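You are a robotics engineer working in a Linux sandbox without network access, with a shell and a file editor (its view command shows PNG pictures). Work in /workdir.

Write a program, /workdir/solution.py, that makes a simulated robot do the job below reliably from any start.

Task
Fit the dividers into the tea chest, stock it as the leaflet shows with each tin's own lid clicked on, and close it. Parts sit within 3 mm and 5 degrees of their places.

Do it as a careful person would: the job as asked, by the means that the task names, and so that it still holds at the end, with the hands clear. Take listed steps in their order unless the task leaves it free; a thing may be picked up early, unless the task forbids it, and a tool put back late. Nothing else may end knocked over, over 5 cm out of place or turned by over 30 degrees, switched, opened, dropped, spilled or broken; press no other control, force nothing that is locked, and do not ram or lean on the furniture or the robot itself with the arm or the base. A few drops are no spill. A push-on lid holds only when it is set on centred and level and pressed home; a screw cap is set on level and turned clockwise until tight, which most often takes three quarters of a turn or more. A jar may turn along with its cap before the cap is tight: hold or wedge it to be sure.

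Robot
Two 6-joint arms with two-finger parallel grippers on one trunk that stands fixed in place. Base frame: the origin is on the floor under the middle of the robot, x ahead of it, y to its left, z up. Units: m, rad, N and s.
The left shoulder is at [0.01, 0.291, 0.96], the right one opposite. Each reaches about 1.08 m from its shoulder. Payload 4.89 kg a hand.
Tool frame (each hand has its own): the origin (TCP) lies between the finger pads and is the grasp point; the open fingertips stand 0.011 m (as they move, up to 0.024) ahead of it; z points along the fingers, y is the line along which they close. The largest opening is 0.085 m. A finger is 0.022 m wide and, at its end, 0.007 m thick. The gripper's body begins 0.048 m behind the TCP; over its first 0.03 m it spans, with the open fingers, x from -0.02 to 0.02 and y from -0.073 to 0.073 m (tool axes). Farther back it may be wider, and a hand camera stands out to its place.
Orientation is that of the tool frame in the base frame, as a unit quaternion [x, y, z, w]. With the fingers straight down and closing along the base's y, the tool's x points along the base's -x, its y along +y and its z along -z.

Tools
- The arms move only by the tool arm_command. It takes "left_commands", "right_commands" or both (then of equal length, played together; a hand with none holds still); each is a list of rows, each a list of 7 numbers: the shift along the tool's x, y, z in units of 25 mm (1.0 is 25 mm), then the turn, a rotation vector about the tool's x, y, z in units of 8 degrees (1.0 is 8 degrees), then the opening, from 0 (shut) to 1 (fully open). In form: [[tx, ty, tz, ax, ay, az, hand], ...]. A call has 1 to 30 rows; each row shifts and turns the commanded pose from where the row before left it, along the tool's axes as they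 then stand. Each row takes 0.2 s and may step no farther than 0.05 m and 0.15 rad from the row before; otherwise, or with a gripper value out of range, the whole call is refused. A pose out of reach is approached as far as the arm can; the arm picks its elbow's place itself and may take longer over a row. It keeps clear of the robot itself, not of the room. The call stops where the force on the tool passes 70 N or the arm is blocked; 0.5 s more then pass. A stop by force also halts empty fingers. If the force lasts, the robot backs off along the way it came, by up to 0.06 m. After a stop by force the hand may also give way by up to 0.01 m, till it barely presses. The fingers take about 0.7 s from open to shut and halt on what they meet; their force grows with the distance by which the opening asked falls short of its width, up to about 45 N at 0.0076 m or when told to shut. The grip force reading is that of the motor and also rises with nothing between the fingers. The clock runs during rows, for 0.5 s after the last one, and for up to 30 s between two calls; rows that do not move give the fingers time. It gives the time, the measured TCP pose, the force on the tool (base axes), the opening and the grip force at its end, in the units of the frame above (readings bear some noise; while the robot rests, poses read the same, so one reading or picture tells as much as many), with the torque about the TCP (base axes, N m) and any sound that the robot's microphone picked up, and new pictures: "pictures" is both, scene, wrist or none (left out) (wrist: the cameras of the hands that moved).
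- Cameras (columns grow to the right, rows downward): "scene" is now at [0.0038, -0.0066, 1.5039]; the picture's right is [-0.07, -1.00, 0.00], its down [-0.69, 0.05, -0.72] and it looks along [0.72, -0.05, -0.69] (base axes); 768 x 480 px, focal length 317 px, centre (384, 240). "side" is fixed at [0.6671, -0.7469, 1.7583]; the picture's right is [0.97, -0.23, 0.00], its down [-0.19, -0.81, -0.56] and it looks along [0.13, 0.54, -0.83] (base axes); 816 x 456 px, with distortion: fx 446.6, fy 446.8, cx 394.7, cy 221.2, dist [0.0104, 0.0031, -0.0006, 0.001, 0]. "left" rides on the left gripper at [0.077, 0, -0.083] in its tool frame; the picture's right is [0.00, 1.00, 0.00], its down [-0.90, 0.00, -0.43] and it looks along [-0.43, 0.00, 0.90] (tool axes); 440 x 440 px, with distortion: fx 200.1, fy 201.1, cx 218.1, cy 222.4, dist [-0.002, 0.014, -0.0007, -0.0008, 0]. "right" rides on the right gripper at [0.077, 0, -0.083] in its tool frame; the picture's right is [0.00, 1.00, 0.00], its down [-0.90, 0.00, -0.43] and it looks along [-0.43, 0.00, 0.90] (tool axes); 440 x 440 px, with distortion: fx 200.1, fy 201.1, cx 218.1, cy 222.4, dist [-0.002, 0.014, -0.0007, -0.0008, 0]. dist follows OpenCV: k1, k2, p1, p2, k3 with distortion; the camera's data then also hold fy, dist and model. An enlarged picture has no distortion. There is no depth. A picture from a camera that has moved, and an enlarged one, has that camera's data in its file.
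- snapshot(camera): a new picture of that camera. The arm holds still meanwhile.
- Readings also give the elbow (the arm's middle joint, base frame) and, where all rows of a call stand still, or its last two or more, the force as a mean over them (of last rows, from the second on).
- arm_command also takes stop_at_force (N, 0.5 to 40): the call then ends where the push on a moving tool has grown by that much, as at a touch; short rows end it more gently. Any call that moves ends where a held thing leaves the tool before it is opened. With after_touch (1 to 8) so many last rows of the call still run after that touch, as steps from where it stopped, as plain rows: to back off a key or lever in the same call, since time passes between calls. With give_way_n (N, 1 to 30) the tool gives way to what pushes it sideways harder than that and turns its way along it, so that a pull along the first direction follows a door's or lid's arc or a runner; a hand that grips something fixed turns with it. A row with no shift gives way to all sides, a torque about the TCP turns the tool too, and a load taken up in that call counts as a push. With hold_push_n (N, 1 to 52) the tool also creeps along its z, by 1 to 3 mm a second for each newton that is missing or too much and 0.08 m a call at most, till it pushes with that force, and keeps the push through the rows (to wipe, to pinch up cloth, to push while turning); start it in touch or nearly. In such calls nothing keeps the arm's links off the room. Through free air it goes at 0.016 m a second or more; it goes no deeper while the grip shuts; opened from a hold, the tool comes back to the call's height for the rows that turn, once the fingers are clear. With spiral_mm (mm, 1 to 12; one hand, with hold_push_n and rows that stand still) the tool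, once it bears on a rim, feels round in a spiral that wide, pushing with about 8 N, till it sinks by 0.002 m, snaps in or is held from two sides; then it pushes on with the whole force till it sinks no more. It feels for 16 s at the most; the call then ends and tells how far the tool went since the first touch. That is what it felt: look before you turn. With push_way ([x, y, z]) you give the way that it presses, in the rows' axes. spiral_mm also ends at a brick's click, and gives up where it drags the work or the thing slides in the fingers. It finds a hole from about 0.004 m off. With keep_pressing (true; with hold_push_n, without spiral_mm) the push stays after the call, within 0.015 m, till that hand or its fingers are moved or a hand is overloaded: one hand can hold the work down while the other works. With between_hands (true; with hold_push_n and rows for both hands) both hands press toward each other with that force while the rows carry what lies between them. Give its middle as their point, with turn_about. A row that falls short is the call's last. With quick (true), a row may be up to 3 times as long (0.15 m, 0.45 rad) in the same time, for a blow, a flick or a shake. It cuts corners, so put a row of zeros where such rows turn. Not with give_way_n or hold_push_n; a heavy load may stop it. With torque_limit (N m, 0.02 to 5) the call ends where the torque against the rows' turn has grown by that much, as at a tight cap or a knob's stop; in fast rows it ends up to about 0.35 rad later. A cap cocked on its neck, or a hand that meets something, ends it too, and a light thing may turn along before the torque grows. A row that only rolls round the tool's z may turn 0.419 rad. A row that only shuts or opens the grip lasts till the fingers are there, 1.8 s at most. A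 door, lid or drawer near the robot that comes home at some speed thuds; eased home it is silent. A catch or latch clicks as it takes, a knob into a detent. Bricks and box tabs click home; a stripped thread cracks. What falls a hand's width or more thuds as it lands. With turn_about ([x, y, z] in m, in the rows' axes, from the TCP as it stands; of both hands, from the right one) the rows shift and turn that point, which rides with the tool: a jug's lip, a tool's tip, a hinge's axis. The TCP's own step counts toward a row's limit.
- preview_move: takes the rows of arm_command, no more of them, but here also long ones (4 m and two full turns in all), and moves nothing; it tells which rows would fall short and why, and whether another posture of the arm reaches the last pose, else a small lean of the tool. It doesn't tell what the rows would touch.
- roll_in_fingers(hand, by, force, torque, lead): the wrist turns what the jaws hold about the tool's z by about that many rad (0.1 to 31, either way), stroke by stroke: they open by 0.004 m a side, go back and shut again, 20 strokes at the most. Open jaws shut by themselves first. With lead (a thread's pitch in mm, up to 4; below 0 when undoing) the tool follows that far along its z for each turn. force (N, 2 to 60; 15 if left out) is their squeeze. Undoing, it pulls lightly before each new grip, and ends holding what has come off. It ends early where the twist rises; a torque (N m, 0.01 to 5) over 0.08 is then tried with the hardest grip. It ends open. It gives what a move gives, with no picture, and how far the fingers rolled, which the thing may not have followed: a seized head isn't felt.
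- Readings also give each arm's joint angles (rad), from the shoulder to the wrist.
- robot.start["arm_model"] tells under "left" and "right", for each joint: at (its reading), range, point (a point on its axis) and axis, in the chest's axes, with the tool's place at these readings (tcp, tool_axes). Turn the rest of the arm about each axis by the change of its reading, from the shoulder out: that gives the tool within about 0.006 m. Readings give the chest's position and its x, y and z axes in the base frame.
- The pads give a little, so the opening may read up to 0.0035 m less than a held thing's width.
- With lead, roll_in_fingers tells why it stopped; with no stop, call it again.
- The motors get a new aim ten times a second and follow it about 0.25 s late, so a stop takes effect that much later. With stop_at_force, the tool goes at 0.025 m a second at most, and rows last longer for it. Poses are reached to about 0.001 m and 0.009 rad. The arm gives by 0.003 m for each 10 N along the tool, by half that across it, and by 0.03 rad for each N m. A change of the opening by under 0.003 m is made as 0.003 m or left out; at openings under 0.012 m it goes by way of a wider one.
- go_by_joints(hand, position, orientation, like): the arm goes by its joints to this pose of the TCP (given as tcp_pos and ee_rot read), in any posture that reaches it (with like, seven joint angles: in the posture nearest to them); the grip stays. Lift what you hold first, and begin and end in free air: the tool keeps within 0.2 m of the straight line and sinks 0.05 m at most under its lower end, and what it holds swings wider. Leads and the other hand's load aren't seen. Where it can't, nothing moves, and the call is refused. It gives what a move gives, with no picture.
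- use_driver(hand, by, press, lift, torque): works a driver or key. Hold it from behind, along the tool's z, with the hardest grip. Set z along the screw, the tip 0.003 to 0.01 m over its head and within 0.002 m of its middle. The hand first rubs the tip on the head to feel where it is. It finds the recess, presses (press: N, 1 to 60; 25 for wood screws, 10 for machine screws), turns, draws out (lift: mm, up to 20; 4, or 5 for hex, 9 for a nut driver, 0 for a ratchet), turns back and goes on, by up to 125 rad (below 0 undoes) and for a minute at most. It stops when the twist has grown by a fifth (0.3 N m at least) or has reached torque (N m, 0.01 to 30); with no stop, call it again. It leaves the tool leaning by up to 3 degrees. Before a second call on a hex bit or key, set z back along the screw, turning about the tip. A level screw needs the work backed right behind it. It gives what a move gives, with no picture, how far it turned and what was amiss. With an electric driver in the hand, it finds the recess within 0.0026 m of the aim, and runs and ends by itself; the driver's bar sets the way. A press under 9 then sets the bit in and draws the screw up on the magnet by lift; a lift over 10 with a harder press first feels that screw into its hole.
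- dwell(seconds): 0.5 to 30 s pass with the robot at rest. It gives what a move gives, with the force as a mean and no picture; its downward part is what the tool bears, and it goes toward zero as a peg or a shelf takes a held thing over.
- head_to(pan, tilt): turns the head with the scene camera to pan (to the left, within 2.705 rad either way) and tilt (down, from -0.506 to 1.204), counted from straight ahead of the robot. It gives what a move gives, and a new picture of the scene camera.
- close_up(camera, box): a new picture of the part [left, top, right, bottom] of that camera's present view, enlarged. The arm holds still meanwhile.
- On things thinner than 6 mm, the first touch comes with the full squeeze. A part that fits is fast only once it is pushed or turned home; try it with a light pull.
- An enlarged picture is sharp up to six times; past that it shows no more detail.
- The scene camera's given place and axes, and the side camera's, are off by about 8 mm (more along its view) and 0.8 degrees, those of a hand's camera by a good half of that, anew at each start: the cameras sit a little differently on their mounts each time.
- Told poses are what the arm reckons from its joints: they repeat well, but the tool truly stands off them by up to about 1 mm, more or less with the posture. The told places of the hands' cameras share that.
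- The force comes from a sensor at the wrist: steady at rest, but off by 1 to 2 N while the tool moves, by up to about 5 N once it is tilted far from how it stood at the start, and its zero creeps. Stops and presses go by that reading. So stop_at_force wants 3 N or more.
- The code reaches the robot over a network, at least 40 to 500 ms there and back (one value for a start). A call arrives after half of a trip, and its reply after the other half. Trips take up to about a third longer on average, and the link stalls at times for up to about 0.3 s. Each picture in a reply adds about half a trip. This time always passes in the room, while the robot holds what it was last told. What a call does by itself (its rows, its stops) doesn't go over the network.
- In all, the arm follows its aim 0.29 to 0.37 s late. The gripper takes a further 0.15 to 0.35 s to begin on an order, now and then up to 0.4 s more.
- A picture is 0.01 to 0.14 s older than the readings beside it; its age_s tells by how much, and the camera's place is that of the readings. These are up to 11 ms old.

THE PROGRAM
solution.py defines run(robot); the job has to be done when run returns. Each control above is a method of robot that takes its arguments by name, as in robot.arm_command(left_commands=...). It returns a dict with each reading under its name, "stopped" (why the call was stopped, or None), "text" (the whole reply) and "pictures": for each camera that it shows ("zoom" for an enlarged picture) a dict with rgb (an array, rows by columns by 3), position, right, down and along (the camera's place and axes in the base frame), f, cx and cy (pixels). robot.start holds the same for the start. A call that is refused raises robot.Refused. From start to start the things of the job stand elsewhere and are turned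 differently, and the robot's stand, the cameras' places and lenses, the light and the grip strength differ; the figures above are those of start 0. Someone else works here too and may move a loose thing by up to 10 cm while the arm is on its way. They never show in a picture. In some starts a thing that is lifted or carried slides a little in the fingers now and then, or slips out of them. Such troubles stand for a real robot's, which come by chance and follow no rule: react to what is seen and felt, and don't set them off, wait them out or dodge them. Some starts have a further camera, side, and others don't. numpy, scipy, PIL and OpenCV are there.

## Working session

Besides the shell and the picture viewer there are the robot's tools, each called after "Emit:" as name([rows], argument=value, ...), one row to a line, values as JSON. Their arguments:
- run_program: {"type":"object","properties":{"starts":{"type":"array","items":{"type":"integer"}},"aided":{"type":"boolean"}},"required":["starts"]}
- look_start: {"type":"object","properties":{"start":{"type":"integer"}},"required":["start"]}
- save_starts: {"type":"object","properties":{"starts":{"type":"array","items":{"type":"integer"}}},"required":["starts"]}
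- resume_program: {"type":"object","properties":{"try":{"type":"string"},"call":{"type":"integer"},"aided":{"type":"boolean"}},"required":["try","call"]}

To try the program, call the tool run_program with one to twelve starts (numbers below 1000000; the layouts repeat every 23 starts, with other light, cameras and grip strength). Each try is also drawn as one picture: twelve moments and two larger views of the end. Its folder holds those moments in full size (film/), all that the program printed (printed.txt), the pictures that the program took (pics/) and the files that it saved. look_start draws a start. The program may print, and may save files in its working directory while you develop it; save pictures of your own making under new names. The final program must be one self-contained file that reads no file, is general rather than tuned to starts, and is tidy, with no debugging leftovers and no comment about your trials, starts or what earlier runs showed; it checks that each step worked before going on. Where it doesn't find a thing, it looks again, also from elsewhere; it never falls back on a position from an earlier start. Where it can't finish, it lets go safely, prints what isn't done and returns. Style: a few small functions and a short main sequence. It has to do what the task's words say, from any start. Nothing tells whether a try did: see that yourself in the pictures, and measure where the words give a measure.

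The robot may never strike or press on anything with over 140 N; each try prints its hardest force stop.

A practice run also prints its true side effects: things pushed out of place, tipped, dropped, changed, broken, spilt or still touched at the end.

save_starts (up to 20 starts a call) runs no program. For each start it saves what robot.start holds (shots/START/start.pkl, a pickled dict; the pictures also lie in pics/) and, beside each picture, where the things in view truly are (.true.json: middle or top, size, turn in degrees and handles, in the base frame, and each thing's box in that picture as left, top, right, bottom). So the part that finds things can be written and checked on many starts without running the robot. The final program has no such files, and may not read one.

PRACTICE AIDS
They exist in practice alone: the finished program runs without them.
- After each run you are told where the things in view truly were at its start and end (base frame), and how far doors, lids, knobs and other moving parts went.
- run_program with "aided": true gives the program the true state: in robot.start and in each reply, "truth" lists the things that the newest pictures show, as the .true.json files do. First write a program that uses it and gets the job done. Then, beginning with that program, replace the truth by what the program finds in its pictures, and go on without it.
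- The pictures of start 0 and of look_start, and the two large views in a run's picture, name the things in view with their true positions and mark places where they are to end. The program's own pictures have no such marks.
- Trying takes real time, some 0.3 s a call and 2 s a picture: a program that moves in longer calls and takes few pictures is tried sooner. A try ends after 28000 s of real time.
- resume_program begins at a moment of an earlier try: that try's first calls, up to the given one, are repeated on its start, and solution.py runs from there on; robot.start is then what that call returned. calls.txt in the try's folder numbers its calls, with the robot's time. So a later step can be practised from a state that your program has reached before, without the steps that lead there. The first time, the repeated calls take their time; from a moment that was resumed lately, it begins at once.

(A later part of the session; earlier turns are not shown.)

```bash
cd /workdir && cat src/p5*.py src/p6*.py
```

```text
# ---------------------------------------------------------------- the bench

WORK_AREA = grid((560, 1150), (-640, 700), (0, 80))
LID_MARKS = [(-21, 3), (-5, -1), (11, -5), (27, -9)]                    # on the leaflet, step 5
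CARTON_MARKS = [(107, -8), (123.5, -12), (140, -16), (156, -20)]        # step 6


class Bench:
    """The arms, the cameras and what is known of the things on the table."""

    def __init__(self, robot):
        self.robot, self.head, self.arms = robot, Eye(robot, 'scene'), [Arm(robot, 'left'), Arm(robot, 'right')]
        self.chest, self.leaflet = Thing('tea chest', CHEST, 'wood'), Thing('leaflet', LEAFLET, 'paper')
        self.cover, self.rack = Thing('tea chest lid', COVER, 'wood'), Thing('rack', Shape([RACK_BASE]), 'wood')
        self.dividers = [Thing('long divider', LONG, 'tan', host=self.rack)]
        self.dividers += [Thing(f'short divider {n}', SHORT, 'tan', host=self.rack) for n in (1, 2, 3)]
        self.cartons = {c: Thing(f'{c} tea bag carton', CARTON, c) for c in CARTON_COLOURS}
        self.tins = {c: Thing(f'{c} tea tin', TIN, c) for c in TIN_COLOURS}
        self.lids = {c: Thing(f'{c} tin lid', LID, c) for c in TIN_COLOURS}
        self.things = [self.chest, self.leaflet, self.cover, self.rack, *self.dividers,
                       *self.cartons.values(), *self.tins.values(), *self.lids.values()]
        self.table, self.room = None, Thing('room', None)

    @property
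    def snaps(self):
        return sum(arm.snaps for arm in self.arms)

    def known(self, *but):
        return [t for t in self.things + [self.room] if t.pose is not None and t not in but]

    def put(self, thing, T):
        """Notes the thing's new pose; what sits in it goes along."""
        for rider in self.known():
            if rider.host is thing:
                rider.pose = T @ inv(thing.pose) @ rider.pose
        thing.pose = T

    def on_table(self, points, margin=0):
        return ((points[..., :2] > self.table[0] + margin) & (points[..., :2] < self.table[1] - margin)).all(-1)

    def look(self, eye, points):
        view = eye.look(points, [arm.hand for arm in self.arms if eye.arm in (None, arm)])
        if eye.table is None:
            bare = grid(np.arange(640, 1000, 8), np.arange(-400, 500, 8), [0])
            bare = bare[view.inside(view.project(bare)) & ~view.hidden(bare, self.known(), 12)]
            eye.table = np.median(pick(view.rgb, view.project(bare)), 0)
        return view

    def look_at(self, eye, thing, margin=12):
        return self.look(eye, around(thing, margin))

    def park(self, but=None):
        for arm in self.arms:
            if arm is not but and not arm.load and gap(arm.pose, arm.home)[0] > 20:
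                arm.travel(arm.home, self.known())

    def nearer(self, place):
        return min(self.arms, key=lambda arm: length((place - arm.base)[:2]))

    def find_table(self):
        self.head.picture = self.robot.head_to(pan=0.04, tilt=0.62)['pictures']['scene']
        view = self.look(self.head, WORK_AREA)
        _, labels, stats, centres = cv2.connectedComponentsWithStats(cv2.erode(np.uint8(view.share('table') > 0.6), np.ones((5, 5))))
        areas = stats[:, cv2.CC_STAT_AREA] * (np.arange(len(stats)) > 0) * (view.onto(centres, 0)[:, 0] > 650)
        top = view.onto(np.argwhere(areas[labels] > 0.06 * areas.max())[:, ::-1], 0)
        (near, right, _), far = top.min(0), top[:, 0].max()
        self.room.shape, self.room.pose = room_shape(near, right, far), np.eye(4)
        self.table = np.array([(near - 25, right - 25), (far - 90, WORK_AREA[:, 1].max())])

    def find(self, thing, views, near=None):
        """The best sighting of the thing on the table, at its known pose or elsewhere; None where there is none."""
        others, ways = [t for t in self.known(thing) if t.host is not thing], freedom(thing.shape)
        blocked, false = Ground([t for t in others if t.host is None], 4), []

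        def allowed(points):
            close = True if near is None else length((points - near)[..., :2]) < 160
            fresh = np.all([length((points - place)[..., :2]) > 40 for place in false], 0)
            return self.on_table(points) & close & fresh & (blocked.at(points) == 0)

        found = [] if thing.pose is None else [sighting(thing, thing.pose, views, self.known(thing), ways)]
        for attempt in range(3):
            if any(s.sure if attempt == 2 else s.clear for s in found):
                break
            if (T := search(thing, views, others, allowed, thing.shape.rests[0])) is not None:
                found += [sighting(thing, T, views, others, ways, reach) for reach in (4, 4 + thing.shape.radius / 6)]
                false += [T[:3, 3]] * attempt
        found = [s for s in found if s.fill > 0.1 and s.edges > 0.3 and self.on_table(s.pose[:3, 3])]
        return max(found, key=lambda s: s.worth, default=None)

    def find_freely(self, thing, views):
        """The best sighting of the thing, however it lies, also in a cell of the chest; None where there is no sure one."""
        others = self.known(thing)
        starts = [search_freely(thing, views, others, self.on_table, rest) for rest in thing.shape.rests]
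        starts += [self.chest.pose @ t.seat for t in self.things if t.shape is thing.shape and t.seat is not None]
        found = [sighting(thing, T, views, others, freedom(thing.shape, *ANY_WAY), reach)
                 for T in starts if T is not None for reach in (3, 7)]
        best = max((s for s in found if s.sure), key=lambda s: s.worth, default=None)
        flat = best and sighting(thing, thing.shape.lying(best.pose), views, others, freedom(thing.shape))
        return flat if flat and flat.sure and flat.worth > best.worth - 0.15 else best

    def find_rack(self, views):
        """Finds the rack by the dividers that stand in it."""
        members = [(d, slot) for d, slot in zip(self.dividers, RACK_SLOTS) if d.host is self.rack]
        whole = Thing('rack', rack_shape([(d.shape.parts[0], slot) for d, slot in members]), 'tan' if members else 'wood', self.rack.pose)
        for thing in [self.rack] + [d for d, _ in members]:
            thing.pose = None
        seen = self.find(whole, views)
        self.rack.pose = seen.pose if seen else whole.pose
        for divider, slot in members if self.rack.pose is not None else []:
            divider.pose = self.rack.pose @ pose(slot)

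    def survey(self, but=None):
        """Looks over the table with the head's camera and notes what has moved."""
        self.park()
        views = [self.look(self.head, WORK_AREA)]
        for thing in self.things:
            if thing is self.rack:
                self.find_rack(views)
            elif thing.host is None and thing is not but and (seen := self.find(thing, views)):
                if thing.pose is None or length(seen.pose[:3, 3] - thing.at) > 7:
                    self.put(thing, nearest_twin(thing, seen.pose))

    def check(self, eye, thing):
        """Looks at a thing that should be about where it was, and notes its exact pose; gives the view."""
        if thing.host is self.rack:
            view = self.look(eye, np.concatenate([t.corners for t in self.known() if t.host is self.rack]) + 15 * Z)
            self.find_rack([view])
        else:
            view = self.look_at(eye, thing, 20)
        seen = sighting(thing, thing.pose, [view], self.known(thing), freedom(thing.shape), 6)
        if thing.host is None and not seen.clear:
            found = self.find(thing, [self.look_at(e, thing, 130) for e in (eye, self.head)], near=thing.at)
            if found and (not seen.sure or shift(thing.shape, seen.pose, nearest_twin(thing, found.pose)) > 8):
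                seen = found
        if not seen.sure:
            raise Trouble(f'the {thing.name} is not where it was')
        self.put(thing, nearest_twin(thing, seen.pose))
        return view

    def tour(self, place, leans, distance):
        """Brings the nearer hand's camera over the place, leaning sideways by each of these shares; yields it there."""
        arm = self.nearer(place)
        self.park(but=arm)
        outward = unit((place - arm.base) * (1, 1, 0))
        for lean in leans:
            sight = unit(lean * np.cross(Z, outward) + 0.15 * outward - Z)
            arm.travel(arm.viewpoint(place, distance, self.known(), lambda T: 12 * length(
                unit(place - (T @ arm.eye.mount)[:, :3, 3]) - sight) + gap(arm.pose, T)[1] / 100), self.known())
            yield arm.eye

    def views_around(self, place, leans, reach):
        """Views of the table around a place; none where the hand cannot get there."""
        points = place + grid((-reach, reach), (-reach, reach), [0])
        try:
            return [self.look(eye, points) for eye in self.tour(place, leans, 150 + reach)]
        except NoRoom:
            return []

    def inspect(self, things):
        """Looks from two sides at things in the chest and notes how they lie; gives those that are clearly seen."""
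        wide, close, found = [], [], []
        for eye in self.tour((self.chest.at + np.mean([t.at for t in things], 0)) / 2, (-0.35, 0.35), 230):
            wide.append(self.check(eye, self.chest))
            close.append(self.look(eye, np.concatenate([around(t, 10) for t in things])))
        chest, _ = refine(self.chest, self.chest.pose, wide, self.known(self.chest), freedom(CHEST, *ANY_WAY), 2)
        for thing in things:
            seen = sighting(thing, thing.pose, close, self.known(thing), freedom(thing.shape, *ANY_WAY), 5)
            if seen.sure:
                thing.pose = self.chest.pose @ inv(chest) @ seen.pose
                found.append(thing)
        return found

    def hints(self, thing):
        """Places where the thing's colour shows: in the head's view, then in the hands' all over the table."""
        self.park()
        for place in [None, *grid((720, 950), (-380, -120, 140, 400), [0])]:
            views = [self.look(self.head, WORK_AREA)] if place is None else self.views_around(place, [0], 200)
            T = search(thing, views, self.known(thing), self.on_table, thing.shape.rests[0])
            if T is not None and colour_fit(thing, views, self.known(thing))(T)[0] > 0:
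                yield T[:3, 3]

    def seek(self, thing, place=None):
        """Finds a thing from close by, at the place or wherever else it lies."""
        thing.pose, thing.host, reach = None, None, 80 + thing.shape.radius
        for place in chain([] if place is None else [place], self.hints(thing)):
            for _ in range(2):
                views = self.views_around(np.r_[place[:2], 30], (-0.45, 0, 0.45), reach)
                if not (seen := views and self.find_freely(thing, views)):
                    break
                moved, place = length((seen.pose[:3, 3] - place)[:2]), seen.pose[:3, 3]
                if moved < 70:
                    break
            if seen:
                thing.pose = seen.pose
                if thing.shape.marks:
                    votes = mark_votes(thing, views, self.known(thing))
                    thing.pose = thing.pose @ thing.shape.flips[0] if votes[1] > votes[0] else thing.pose
                thing.host = self.chest if BOX.holds(carried(inv(self.chest.pose), place[None]) * (1, 1, 0), 0)[0] else None
                return
        raise Trouble(f'the {thing.name} is nowhere to be seen')

    def sight_chest(self, view):
        """The chest's pose as this view alone has it, with all its six freedoms."""
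        others = self.known(self.chest)
        T = search(self.chest, [view], others, lambda p: length((p - self.chest.at)[..., :2]) < 130, CHEST.rests[0])
        starts = [self.chest.pose] + ([] if T is None else 2 * [nearest_twin(self.chest, T)])
        T, _ = max((refine(self.chest, T, [view], [], freedom(CHEST, (1, 1, 1), (0.1, 0.1, 0.4)), 20) for T in starts),
                   key=lambda fit: fit[1])
        T, _ = refine(self.chest, T, [view], [], freedom(CHEST, *ANY_WAY), 3)
        return refine(self.chest, T, [view], [], 3 * freedom(CHEST, *ANY_WAY), 0)

    def view_chest(self, arm, distance, liking):
        arm.travel(arm.viewpoint(self.chest.at, distance, self.known(), liking), self.known())
        return self.look_at(arm.eye, self.chest, 25)

    def calibrate(self):
        """Finds how the cameras really sit by looking at the chest from several sides; gives those views."""
        for _ in range(3):
            views = [self.look_at(self.head, self.chest, 40)]
            for arm in self.arms:
                views += [self.view_chest(arm, distance, lambda T: 4 * abs(arm.posture(T)[1] - roll))
                          for roll, distance in zip(np.linspace(-2.2, 2.2, 6), (290, 170) * 3)]
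                self.park()
            fits = [(view, *self.sight_chest(view)) for view in views]
            fits = [(view, T) for view, T, edges in fits if edges > 0.5]
            enough = all(sum(view.eye is eye for view, _ in fits) >= n for eye, n in
                         [(self.head, 1)] + [(arm.eye, 4) for arm in self.arms])
            if enough:
                self.chest.pose, worst = solve_mounts(self.chest.pose, fits)
                if worst < 2:
                    return views
            self.survey()
        raise Trouble('the views of the chest do not agree')

    def find_front(self, views):
        """Turns the chest's frame so that its label is on the -y side."""
        for side in (1, -1, 1, -1, None):
            front, back = mark_votes(self.chest, views, self.known(self.chest))
            if abs(front - back) > 0.3:
                self.chest.pose = self.chest.pose @ spin(Z, 180 * (back > front))
                return
            if side:
                arm = self.arms[0]
                views.append(self.view_chest(arm, 270, lambda T: 8 * abs(
                    unit((T @ arm.eye.mount)[:, :3, 3] - self.chest.at) @ self.chest.pose[:3, 1] - 0.7 * side)))
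        raise Trouble("the chest's label does not show")

    def read_leaflet(self):
        """The colours of the tins and of the cartons, from left to right as the leaflet has them."""
        spots = grid(np.arange(-4, 5, 2), np.arange(-2, 5, 2))
        sheet = np.array([[(x + dx, y + dy, 0) for dx, dy in spots] for x, y in LID_MARKS + CARTON_MARKS])
        view = self.look_at(self.head, self.leaflet)
        self.leaflet.pose = sighting(self.leaflet, self.leaflet.pose, [view], self.known(self.leaflet), freedom(LEAFLET), 10).pose
        pixels = view.project(carried(self.leaflet.pose @ SLANT, sheet))
        rows = []
        for colours, marks in ((TIN_COLOURS, pixels[:4]), (CARTON_COLOURS, pixels[4:])):
            shares = np.array([pick(view.share(c), marks).mean(1) for c in colours]).T
            places, order = linear_sum_assignment(-shares)
            if np.sort(shares[places, order])[1] < 0.25:
                raise Trouble('the leaflet cannot be read')
            rows.append([colours[i] for i in order])
        return rows


def around(thing, margin):
    return (thing.corners[:, None] + grid((-margin, margin), (-margin, margin), [0])).reshape(-1, 3)


def nearest_twin(thing, T):
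    """Of the poses that look like T, the one nearest to the thing's known pose."""
    if thing.pose is None:
        return T
    twins = T @ thing.shape.twins
    return twins[length(turn_between(thing.pose, twins)).argmin()]


# ---------------------------------------------------------------- planning

@lru_cache
def grasps(shape, jaws):
    """The tool poses, in the thing's frame, that hold it by these faces; and a cost that is low for a sure hold."""
    tip = fingertip(jaws.width) * Z
    tips = grid(jaws.places, [0], spread(jaws.zs[0] - 3, jaws.zs[1] + 3, np.clip(np.ptp(jaws.zs) / 14, 0.7, 2.5)))
    tools = (pose(tips)[:, None] @ spin(Y, range(0, 360, 5 if shape is LID else 10)) @ pose(-tip)).reshape(-1, 4, 4)
    face = grid(spread(*jaws.xs, 3), [0], spread(*jaws.zs, 1))
    on_pad = carried(inv(tools), face) - tip
    touching = (abs(on_pad[..., 0]) < 9.5) & (on_pad[..., 2] < 0)
    low, high = (np.where(touching[..., None], on_pad, none) for none in (99, -99))
    low, high = low.min(1), high.max(1)
    hold = np.minimum(length((high - low)[:, ::2]), -low[:, 2])
    good = (hold > min(6, 0.42 * np.ptp(jaws.zs))) & (low[:, 2] > -27)
    lever = abs(touching[good] @ face[:, 0]) / touching[good].sum(1)
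    tools = (jaws.turns.reshape(-1, 1, 4, 4) @ tools[good]).reshape(-1, 4, 4)
    costs = 25 / np.minimum(hold[good], 20) + abs(low + high)[good, 0] / 28 + np.minimum(lever / 3, 3)
    hand = hand_points(jaws.width + 4)
    hand = hand[length(hand) < 80]
    clear = [not any(part.holds(carried(T, hand), 1.5).any() for part in shape.parts) for T in tools]
    return tools[clear], np.resize(costs, len(tools))[clear]


def release_width(jaws):
    return max(jaws.width + 2.5, 14)


def reach_cost(arm, T, bottom):
    """The cost of bringing the tool to these poses, and of lifting from there what reaches down to bottom."""
    tilt = slope(-T[..., :3, 2])
    cost, able = np.full(tilt.shape, np.inf), tilt < 62
    cost[able] = (tilt[able] / 25) ** 2 + sum(arm.posture(raised(T[able], lift))[0] for lift in (0, max(105 - bottom, 30)))
    return cost


def lacks(arm, T, cost, ground, widths, limit=0):
    """How far the poses that are within reach have to rise to be clear at all the openings; exact up to the limit."""
    lack, able = np.full(cost.shape, np.inf), np.isfinite(cost)
    points = np.concatenate([hand_edges(width) for width in widths])
    tips = points[points[:, 2] > points[:, 2].max() - 0.1]
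    lack[able] = ground.lack(carried(T[able], tips)) + 1.2
    able &= lack <= limit
    if able.any():
        lack[able] = np.concatenate([arm.lack(ground, some, points) + 1.2 for some in np.array_split(T[able], 1 + able.sum() // 500)])
    return lack


@dataclass
class Plan:
    """How an arm takes a thing; grasp is the tool's pose in the thing's frame, final that it goes straight to its seat."""
    cost: float
    arm: Arm = None
    jaws: Jaws = None
    grasp: np.ndarray = None
    tool: np.ndarray = None
    opening: float = 0
    final: bool = False


class Planner:
    """Plans the handling of one thing among the others as they lie."""

    def __init__(self, bench, thing):
        self.bench, self.thing, self.shape = bench, thing, thing.shape
        self.tight, self.wide = (Ground(bench.known(thing), margin) for margin in (0.7, 4))
        self.seats = bench.chest.pose @ thing.seat @ self.shape.twins
        self.finisher = bench.nearer(self.seats[0, :3, 3])

    def takings(self, arm, jaws):
        """For each grasp: the cost, the tool's pose and the opening of the best way to take the thing by it."""
        tools, own = grasps(self.shape, jaws)
        T = self.thing.pose @ self.shape.twins @ tools[:, None]
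        cost = own[:, None] + reach_cost(arm, T, self.thing.corners[:, 2].min()) + gap(arm.pose, T)[1] / 300
        openings = np.zeros(cost.shape)
        for play, ground, extra in ((16, self.wide, 0), (10, self.tight, 1.5), (4, self.tight, 2)):
            open_still = np.where(openings == 0, cost, np.inf)
            cost[openings == 0] += extra
            openings[lacks(arm, T, open_still, ground, (jaws.width, jaws.width + play)) <= 0] = jaws.width + play
        cost[openings == 0] = np.inf
        best = np.arange(len(T)), cost.argmin(1)
        return cost[best], T[best], openings[best]

    def placings(self, arm, jaws, tools, goals):
        """For each grasp: the cost of the best way to bring the thing to a goal, that goal, and the drop to it."""
        T, final = goals @ tools[:, None], goals is self.seats
        cost = reach_cost(arm, T, carried(goals[0], self.shape.corners)[:, 2].min()) + gap(arm.pose, T)[1] / 600
        if arm.load and length((self.thing.pose - goals[0])[:2, 3]) < 30:
            cost += 4 * (gap(arm.pose, T)[1] > 12)
        ground, limit = (self.tight, self.shape.drop) if final else (self.wide, 1)
        drop = np.maximum(lacks(arm, T, cost, ground, [release_width(jaws) - 1.5], limit), 0)
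        cost += np.where(drop <= limit, 8 * (drop / self.shape.drop) ** 2 + drop / 20, np.inf)
        best = np.arange(len(T)), cost.argmin(1)
        return cost[best], goals[best[1]], drop[best]

    def free_spot(self, arms):
        """The cost and the pose of a free spot on the table that all these arms reach."""
        spots = grid(np.arange(600, 1000, 10), np.arange(-450, 500, 10), [0])
        room = cv2.distanceTransform(np.uint8(self.wide.heights == 0), cv2.DIST_L2, 3) * self.wide.cell
        room = room[tuple(self.wide.cells(spots))] - self.shape.radius
        cost = np.maximum(40 - room, 0) / 12 + length(spots - self.thing.at) / 300
        cost += sum(np.maximum(length((spots - arm.base)[:, :2]) - 800, 0) / 30 for arm in arms)
        cost[(room < 8) | ~self.bench.on_table(spots, min(self.shape.radius + 70, 150))] += 100
        return cost.min(), pose(spots[cost.argmin()])

    def ways_on(self, arm, jaws):
        """Where the arm may bring the thing, best first, as costs and poses.

        That is its seat; the table, upright, on its side or as it is; or, for a divider held flat, the other hand.
        """
        if jaws is not self.shape.jaws[0]:
            cost, spot = self.free_spot(self.bench.arms)
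            yield cost + 10, raised(spot, 170) @ spin(X, -45 * arm.mirror[1]) @ self.shape.twins
            rests = []
        else:
            yield 0 if slope(self.thing.pose[:3, 2]) < 45 else np.inf, self.seats
            rests = list(zip(self.shape.rests, (4, 20)))
        cost, spot = self.free_spot({arm, self.finisher})
        twins = self.shape.twins[::max(1, len(self.shape.twins) // 4)]
        for rest, extra in rests + [(self.shape.standing(pose(-self.thing.at) @ self.thing.pose), 60)]:
            yield cost + extra, (spot @ spin(Z, range(0, 360, 15))[:, None] @ rest @ twins).reshape(-1, 4, 4)

    def best(self):
        """The cheapest plan: straight to the seat, or else to a stop from where it is easier to get there."""
        best, jaws = Plan(np.inf), self.shape.jaws[0]
        tools, own = grasps(self.shape, jaws)
        last = (own + (slope(-tools[:, :3, 2]) / 25) ** 2 + self.placings(self.finisher, jaws, tools, self.seats)[0]).min()
        for arm in sorted((arm for arm in self.bench.arms if not arm.load), key=lambda arm: length(arm.base - self.thing.at)):
            for jaws in self.shape.jaws:
                costs, tools, openings = self.takings(arm, jaws)
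                for extra, goals in self.ways_on(arm, jaws):
                    totals = costs + extra + (0 if goals is self.seats else last)
                    for some in np.array_split(np.argsort(totals), 1 + len(totals) // 100):
                        if totals[some[0]] >= best.cost:
                            break
                        totals[some] += self.placings(arm, jaws, grasps(self.shape, jaws)[0][some], goals)[0]
                        i = some[totals[some].argmin()]
                        if totals[i] < best.cost:
                            best = Plan(totals[i], arm, jaws, grasps(self.shape, jaws)[0][i], tools[i], openings[i], goals is self.seats)
        if best.arm is None:
            raise NoRoom(f'no way to take the {self.thing.name}')
        return best

    def onward(self, arm, direct):
        """For the held thing: the tool's pose in which to let it go, its drop, and whether that is the direct way on."""
        grasp = inv(arm.grip)
        for way, (_, goals) in enumerate(self.ways_on(arm, arm.jaws)):
            if way or direct:
                cost, goal, drop = self.placings(arm, arm.jaws, grasp[None], goals)
                if np.isfinite(cost[0]):
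                    return raised(goal[0] @ grasp, drop[0]), drop[0], not way
        raise Trouble(f'no way to set the {self.thing.name} down')
```

```bash
cd /workdir && cat src/p7*.py
```

```text
# ---------------------------------------------------------------- handling

def is_near(A, B, distance=12, angle=10):
    return np.less(gap(A, B), (distance, angle)).all()


def take(bench, thing):
    """Goes over the thing, looks at it from there and grips it; gives the plan for it."""
    looked = None
    for _ in range(6):
        plan = Planner(bench, thing).best()
        arm = plan.arm
        bench.park(but=arm)
        if abs(arm.width - plan.opening) > 1:
            arm.set_width(plan.opening)
        above = arm.above(plan.tool, bench.known())
        if looked is arm and is_near(arm.pose, above):
            break
        arm.travel(above, bench.known())
        bench.check(arm.eye, thing)
        looked = arm
    else:
        raise Trouble(f'the {thing.name} does not stay put')
    arm.go(above)
    if arm.feel(plan.tool, 7) > 2.5:
        raise Trouble(f'the fingers met something on their way to the {thing.name}')
    if thing.shape is CARTON and plan.opening > 60:
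        arm.set_width(57)
        if arm.opening > 58.3:
            raise Trouble(f'the {thing.name} lies on its side')
    arm.set_width(plan.jaws.width - plan.jaws.squeeze)
    if not -min(3.8, plan.jaws.squeeze - 1) < arm.opening - plan.jaws.width < 2:
        raise Trouble(f'the fingers did not close on the {thing.name}')
    arm.load, arm.jaws, arm.grip, thing.host = thing, plan.jaws, inv(plan.grasp), None
    arm.grip[[0, 2], 3] = (inv(arm.pose) @ thing.pose)[[0, 2], 3]
    return plan


def check_grip(bench, arm):
    """Notes how the held thing sits in the fingers; gives how far it has slid."""
    thing = arm.load
    views, others = [bench.look_at(arm.eye, thing)], bench.known(thing)
    T, _ = refine(thing, thing.pose, views, others, freedom(thing.shape, (1, 0.15, 1), (0, 1, 0), arm.pose), 7, 6)
    seen = sighting(thing, T, views, others, freedom(thing.shape, (1, 1, 1), (0, 1, 0), arm.pose), 3, 6)
    if not seen.sure:
        raise Trouble(f'the {thing.name} does not show in the fingers')
    slid = shift(thing.shape, thing.pose, seen.pose)
    thing.pose, arm.grip = seen.pose, inv(arm.pose) @ seen.pose
    return slid


def hand_over(bench, giver):
    """Holds a flat divider out to the other hand, which takes it by its top edge; gives that hand's plan."""
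    thing = giver.load
    tool, _, direct = Planner(bench, thing).onward(giver, True)
    if not direct:
        raise Trouble('the hands cannot meet')
    giver.travel(tool, bench.known())
    check_grip(bench, giver)
    thing.host = hand = Thing('hand', hand_shape(round(giver.opening), 4), pose=giver.pose)
    bench.things.append(hand)
    try:
        plan = take(bench, thing)
    finally:
        bench.things.remove(hand)
    giver.release(giver.opening + 10)
    giver.go(giver.aim @ pose(-45 * Z))
    bench.park()
    return plan


def hover(bench, arm, final):
    """Carries the held thing over its goal and looks at both from there; gives what Planner.onward does."""
    thing, looked = arm.load, False
    for _ in range(6):
        tool, drop, final = Planner(bench, thing).onward(arm, final)
        above = arm.above(tool, bench.known())
        if looked and is_near(arm.pose, above):
            arm.go(above)
            return tool, drop, final
        arm.travel(above, bench.known())
        if final:
            bench.check(arm.eye, bench.chest)
        if check_grip(bench, arm) > 4 and thing in bench.dividers:
            final = False
        looked = True
    raise Trouble('the chest does not stay put')


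def lower(bench, arm, tool, drop, final):
    """Feels the held thing's way down; tells whether it got far enough to be let go.

    A divider that misses a groove turns in the fingers with little force, so the twist is read once it should be in.
    """
    thing = arm.load
    if final and thing in bench.dividers:
        twist = arm.twist
        if arm.feel(raised(tool, 56), 8) > 2.5 or abs(arm.twist - twist) > 0.25:
            return False
        arm.feel(raised(tool, -2.5), 12)
        return True
    beyond = 0 if drop > 0.5 else 2.5 if final else 6
    return arm.feel(raised(tool, -beyond), 6) - beyond + drop < max(thing.shape.drop, 9)


def set_down(bench, arm, final):
    """Puts the held thing into its seat, or else on the table, and lets go; tells whether it went into its seat."""
    thing = arm.load
    for final in (final, final and thing not in bench.dividers, False):
        tool, drop, final = hover(bench, arm, final)
        if lower(bench, arm, tool, drop, final):
            break
        arm.go(arm.above(arm.pose, bench.known()))
    else:
        raise Trouble(f'the {thing.name} met something on its way down')
    thing.pose = raised(tool, -drop) @ arm.grip
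    arm.release(release_width(arm.jaws))
    arm.go(arm.above(arm.pose, bench.known()))
    return final


def press(bench, thing, point, force, motion=None):
    """Presses down on a point of the thing with the fingertips, and moves it along; to turn it, they are spread."""
    arm, width = bench.nearer(point), 0 if motion is None or gap(motion, pose())[1] < 1 else 28
    T, cost = arm.aims(point)
    tips = carried(T, shell((-11, 11), (-7 - width / 2, 7 + width / 2), (fingertip(width),) * 2, 2)) - point
    weights = np.exp(tips[..., 2:].min(1, keepdims=True) - tips[..., 2:])
    lowest = (tips * weights).sum(1) / weights.sum(1)
    lowest[:, 2] = tips[..., 2].min(1)
    T = pose(-lowest) @ T
    cost += reach_cost(arm, T, point[2]) + gap(arm.pose, T)[1] / 200 + 10 * width * abs(T[:, 2, 1])
    cost[lacks(arm, raised(T, 3), cost, Ground(bench.known(thing), 1.5), [width]) > 0] = np.inf
    if not np.isfinite(cost.min()):
        raise Trouble(f'no way to press on the {thing.name}')
    tool = T[cost.argmin()]
    bench.park(but=arm)
    arm.set_width(width)
    arm.travel(arm.above(tool, bench.known(), 20), bench.known())
    arm.feel(raised(tool, -3), 4)
    if force > 20:
        arm.bear_down(force / 2)
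    arm.bear_down(force, motion)
    arm.go(raised(arm.aim, 20))


def remedy(bench, thing):
    """The point, the force and the motion with which to press a thing into its exact place; None where it is there."""
    seat, top = nearest_twin(thing, bench.chest.pose @ thing.seat), thing.shape.top
    actual, wanted = carried(thing.pose, top), carried(seat, top)
    middle, miss, proud = actual.mean(0), (wanted - actual).mean(0) * (1, 1, 0), (actual - wanted)[:, 2]
    high = carried(thing.pose, top - np.clip(top, -18, 18) * (1, 1, 0))[proud.argmax()]
    turn = turn_between(thing.pose, seat) * Z
    if proud.max() > 2.2:
        if thing in bench.dividers:
            return high, 20, None
        return high, 5, pose(4 * unit((high - middle) * (1, 1, 0)) if thing.shape is LID else miss)
    if thing.shape is CARTON and length(turn) > 3.3 * DEG:
        return middle, 5, pose(middle + miss, turn) @ pose(-middle)
    if length(miss) > 2.1 and thing.shape is not TIN:
        return middle - 8 * unit(miss), 5, pose(miss)
    return None


def settle(bench, thing):
    """Looks at a thing in the chest and sets it right with the fingertips; tells whether it then is in its place."""
    for _ in range(5):
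        if not bench.inspect([thing]) or not is_placed(bench, thing):
            raise Trouble(f'the {thing.name} is not in its place')
        thing.host = bench.chest
        if not (push := remedy(bench, thing)):
            return True
        press(bench, thing, *push)
    return False


def is_placed(bench, thing):
    """Whether the thing is in or over its seat."""
    seat = nearest_twin(thing, bench.chest.pose @ thing.seat)
    rise = (thing.at - seat[:3, 3])[2]
    return is_near(thing.pose, raised(seat, rise), 10, 20) and -5 < rise < (25 if thing in bench.dividers else 10)


def free_hands(bench):
    """Draws the hands back; what they hold is put on the table."""
    for arm in sorted(bench.arms, key=lambda arm: bool(arm.load)):
        if arm.load:
            try:
                set_down(bench, arm, False)
            except Trouble:
                if arm.load:
                    arm.feel(raised(arm.pose, -arm.load.corners[:, 2].min()), 5)
        if not is_near(arm.pose, arm.home):
            arm.release(max(arm.opening + 4, 14))
            arm.go(arm.above(arm.pose, bench.known(), 30))
    bench.park()


def find_again(bench, thing):
    free_hands(bench)
    place = None if thing.pose is None else thing.at
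    thing.pose = thing.host = None
    bench.survey(but=thing)
    bench.seek(thing, place)


def make_room(bench, thing):
    """Moves away the loose thing that stands most in the hand's way to this one; with none, draws this one nearer."""
    inward = bench.nearer(thing.at).base - thing.at
    approach, top = thing.at + 60 * unit(inward), thing.corners[:, 2].max()
    loose = [t for t in bench.known(thing) if t.shape.jaws and t.host is None and length(t.at - approach) < 100 + t.shape.radius]
    if loose:
        set_down(bench, take(bench, min(loose, key=lambda t: length(t.at - approach))).arm, False)
    elif top < 40:
        motion = pose(45 * unit(inward * (1, 1, 0)))
        press(bench, thing, np.r_[thing.at[:2], top], 5, motion)
        thing.pose = motion @ thing.pose
    else:
        raise Trouble(f'the {thing.name} is out of reach')


def bring(bench, thing):
    """Moves the thing to its seat or to a stop on its way; tells which."""
    try:
        plan = take(bench, thing)
    except NoRoom:
        make_room(bench, thing)
        return False
    upward = thing.pose[2, :3]
    if plan.jaws is not thing.shape.jaws[0]:
        plan = hand_over(bench, plan.arm)
    placed = set_down(bench, plan.arm, plan.final)
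    if not placed and upward @ thing.pose[2, :3] < 0.7:
        bench.seek(thing, thing.at)
    return placed


def fit(bench, thing):
    """Brings a thing to its seat, as often as it takes."""
    lost, placed = thing.pose is None, thing.host is bench.chest
    if not placed:
        bench.survey()
    for _ in range(12):
        try:
            if lost:
                find_again(bench, thing)
                lost, placed = False, is_placed(bench, thing)
            if (placed or bring(bench, thing)) and settle(bench, thing):
                return
            placed = False
        except Trouble:
            lost = True
    thing.host = None
    raise Trouble(f'the {thing.name} could not be fitted')


# ---------------------------------------------------------------- the job

def prepare(bench):
    """Finds the table and the things on it, and how the cameras really sit."""
    bench.park()
    bench.find_table()
    bench.survey()
    if bench.chest.pose is None:
        bench.seek(bench.chest)
    bench.find_front(bench.calibrate())
    bench.survey()
    for thing in bench.things:
        if thing.pose is None and thing is not bench.rack:
            bench.seek(thing)


def lay_out(bench):
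    """Gives each thing its seat as the leaflet shows it; gives the tins, lids and cartons in the order of their fitting."""
    tin_colours, carton_colours = bench.read_leaflet()
    bench.dividers[0].seat, bench.cover.seat = pose(-7 * Z), pose(50 * Z)
    for divider, x in zip(bench.dividers[1:], (-58, 0, 58)):
        divider.seat = pose((x, 0, -7), 90 * DEG * Z)
    for x, tin, carton in zip(CELLS, tin_colours, carton_colours):
        bench.tins[tin].seat, bench.lids[tin].seat = pose((0.993 * x, 28.4, -1)), pose((x, 29, 25.5))
        bench.cartons[carton].seat = pose((x, -29, 1))
    return ([kind[tin_colours[i]] for i in (0, 3, 1, 2)] for kind in (bench.tins, bench.lids)), \
        [bench.cartons[carton_colours[i]] for i in (1, 2, 0, 3)]


def close_tin(bench, tin, lid):
    """Sets the lid on its tin and presses it till it is heard to click."""
    seat, snaps = lid.seat.copy(), bench.snaps
    lid.seat[:2, 3] = (tin.seat + inv(bench.chest.pose) @ tin.pose)[:2, 3] / 2
    for force in (32, 45, 45):
        fit(bench, lid)
        if bench.snaps > snaps:
            break
        press(bench, lid, carried(lid.pose, LID.top).mean(0), force)
    lid.seat = seat
    if bench.snaps == snaps:
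        print(f'The {lid.name} was pressed home, but not heard to click.')


def review(bench, things):
    """Looks over the things in the chest once more, and sets right what has shifted."""
    seen = bench.inspect(things)
    for thing in things:
        if thing not in seen or remedy(bench, thing):
            fit(bench, thing)


def stock(bench):
    prepare(bench)
    (tins, lids), cartons = lay_out(bench)
    for thing in bench.dividers + tins:
        fit(bench, thing)
    for tin, lid in zip(tins, lids):
        close_tin(bench, tin, lid)
    for carton in cartons:
        fit(bench, carton)
    review(bench, lids + cartons)
    fit(bench, bench.cover)


def run(robot):
    bench = Bench(robot)
    for step in (stock, free_hands):
        try:
            step(bench)
        except (Trouble, robot.Refused) as trouble:
            left = [t.name for t in bench.things if t.shape.jaws and t.host is not bench.chest]
            print(f'Stopped: {trouble}. Not in place: {", ".join(left) or "nothing"}.')
```

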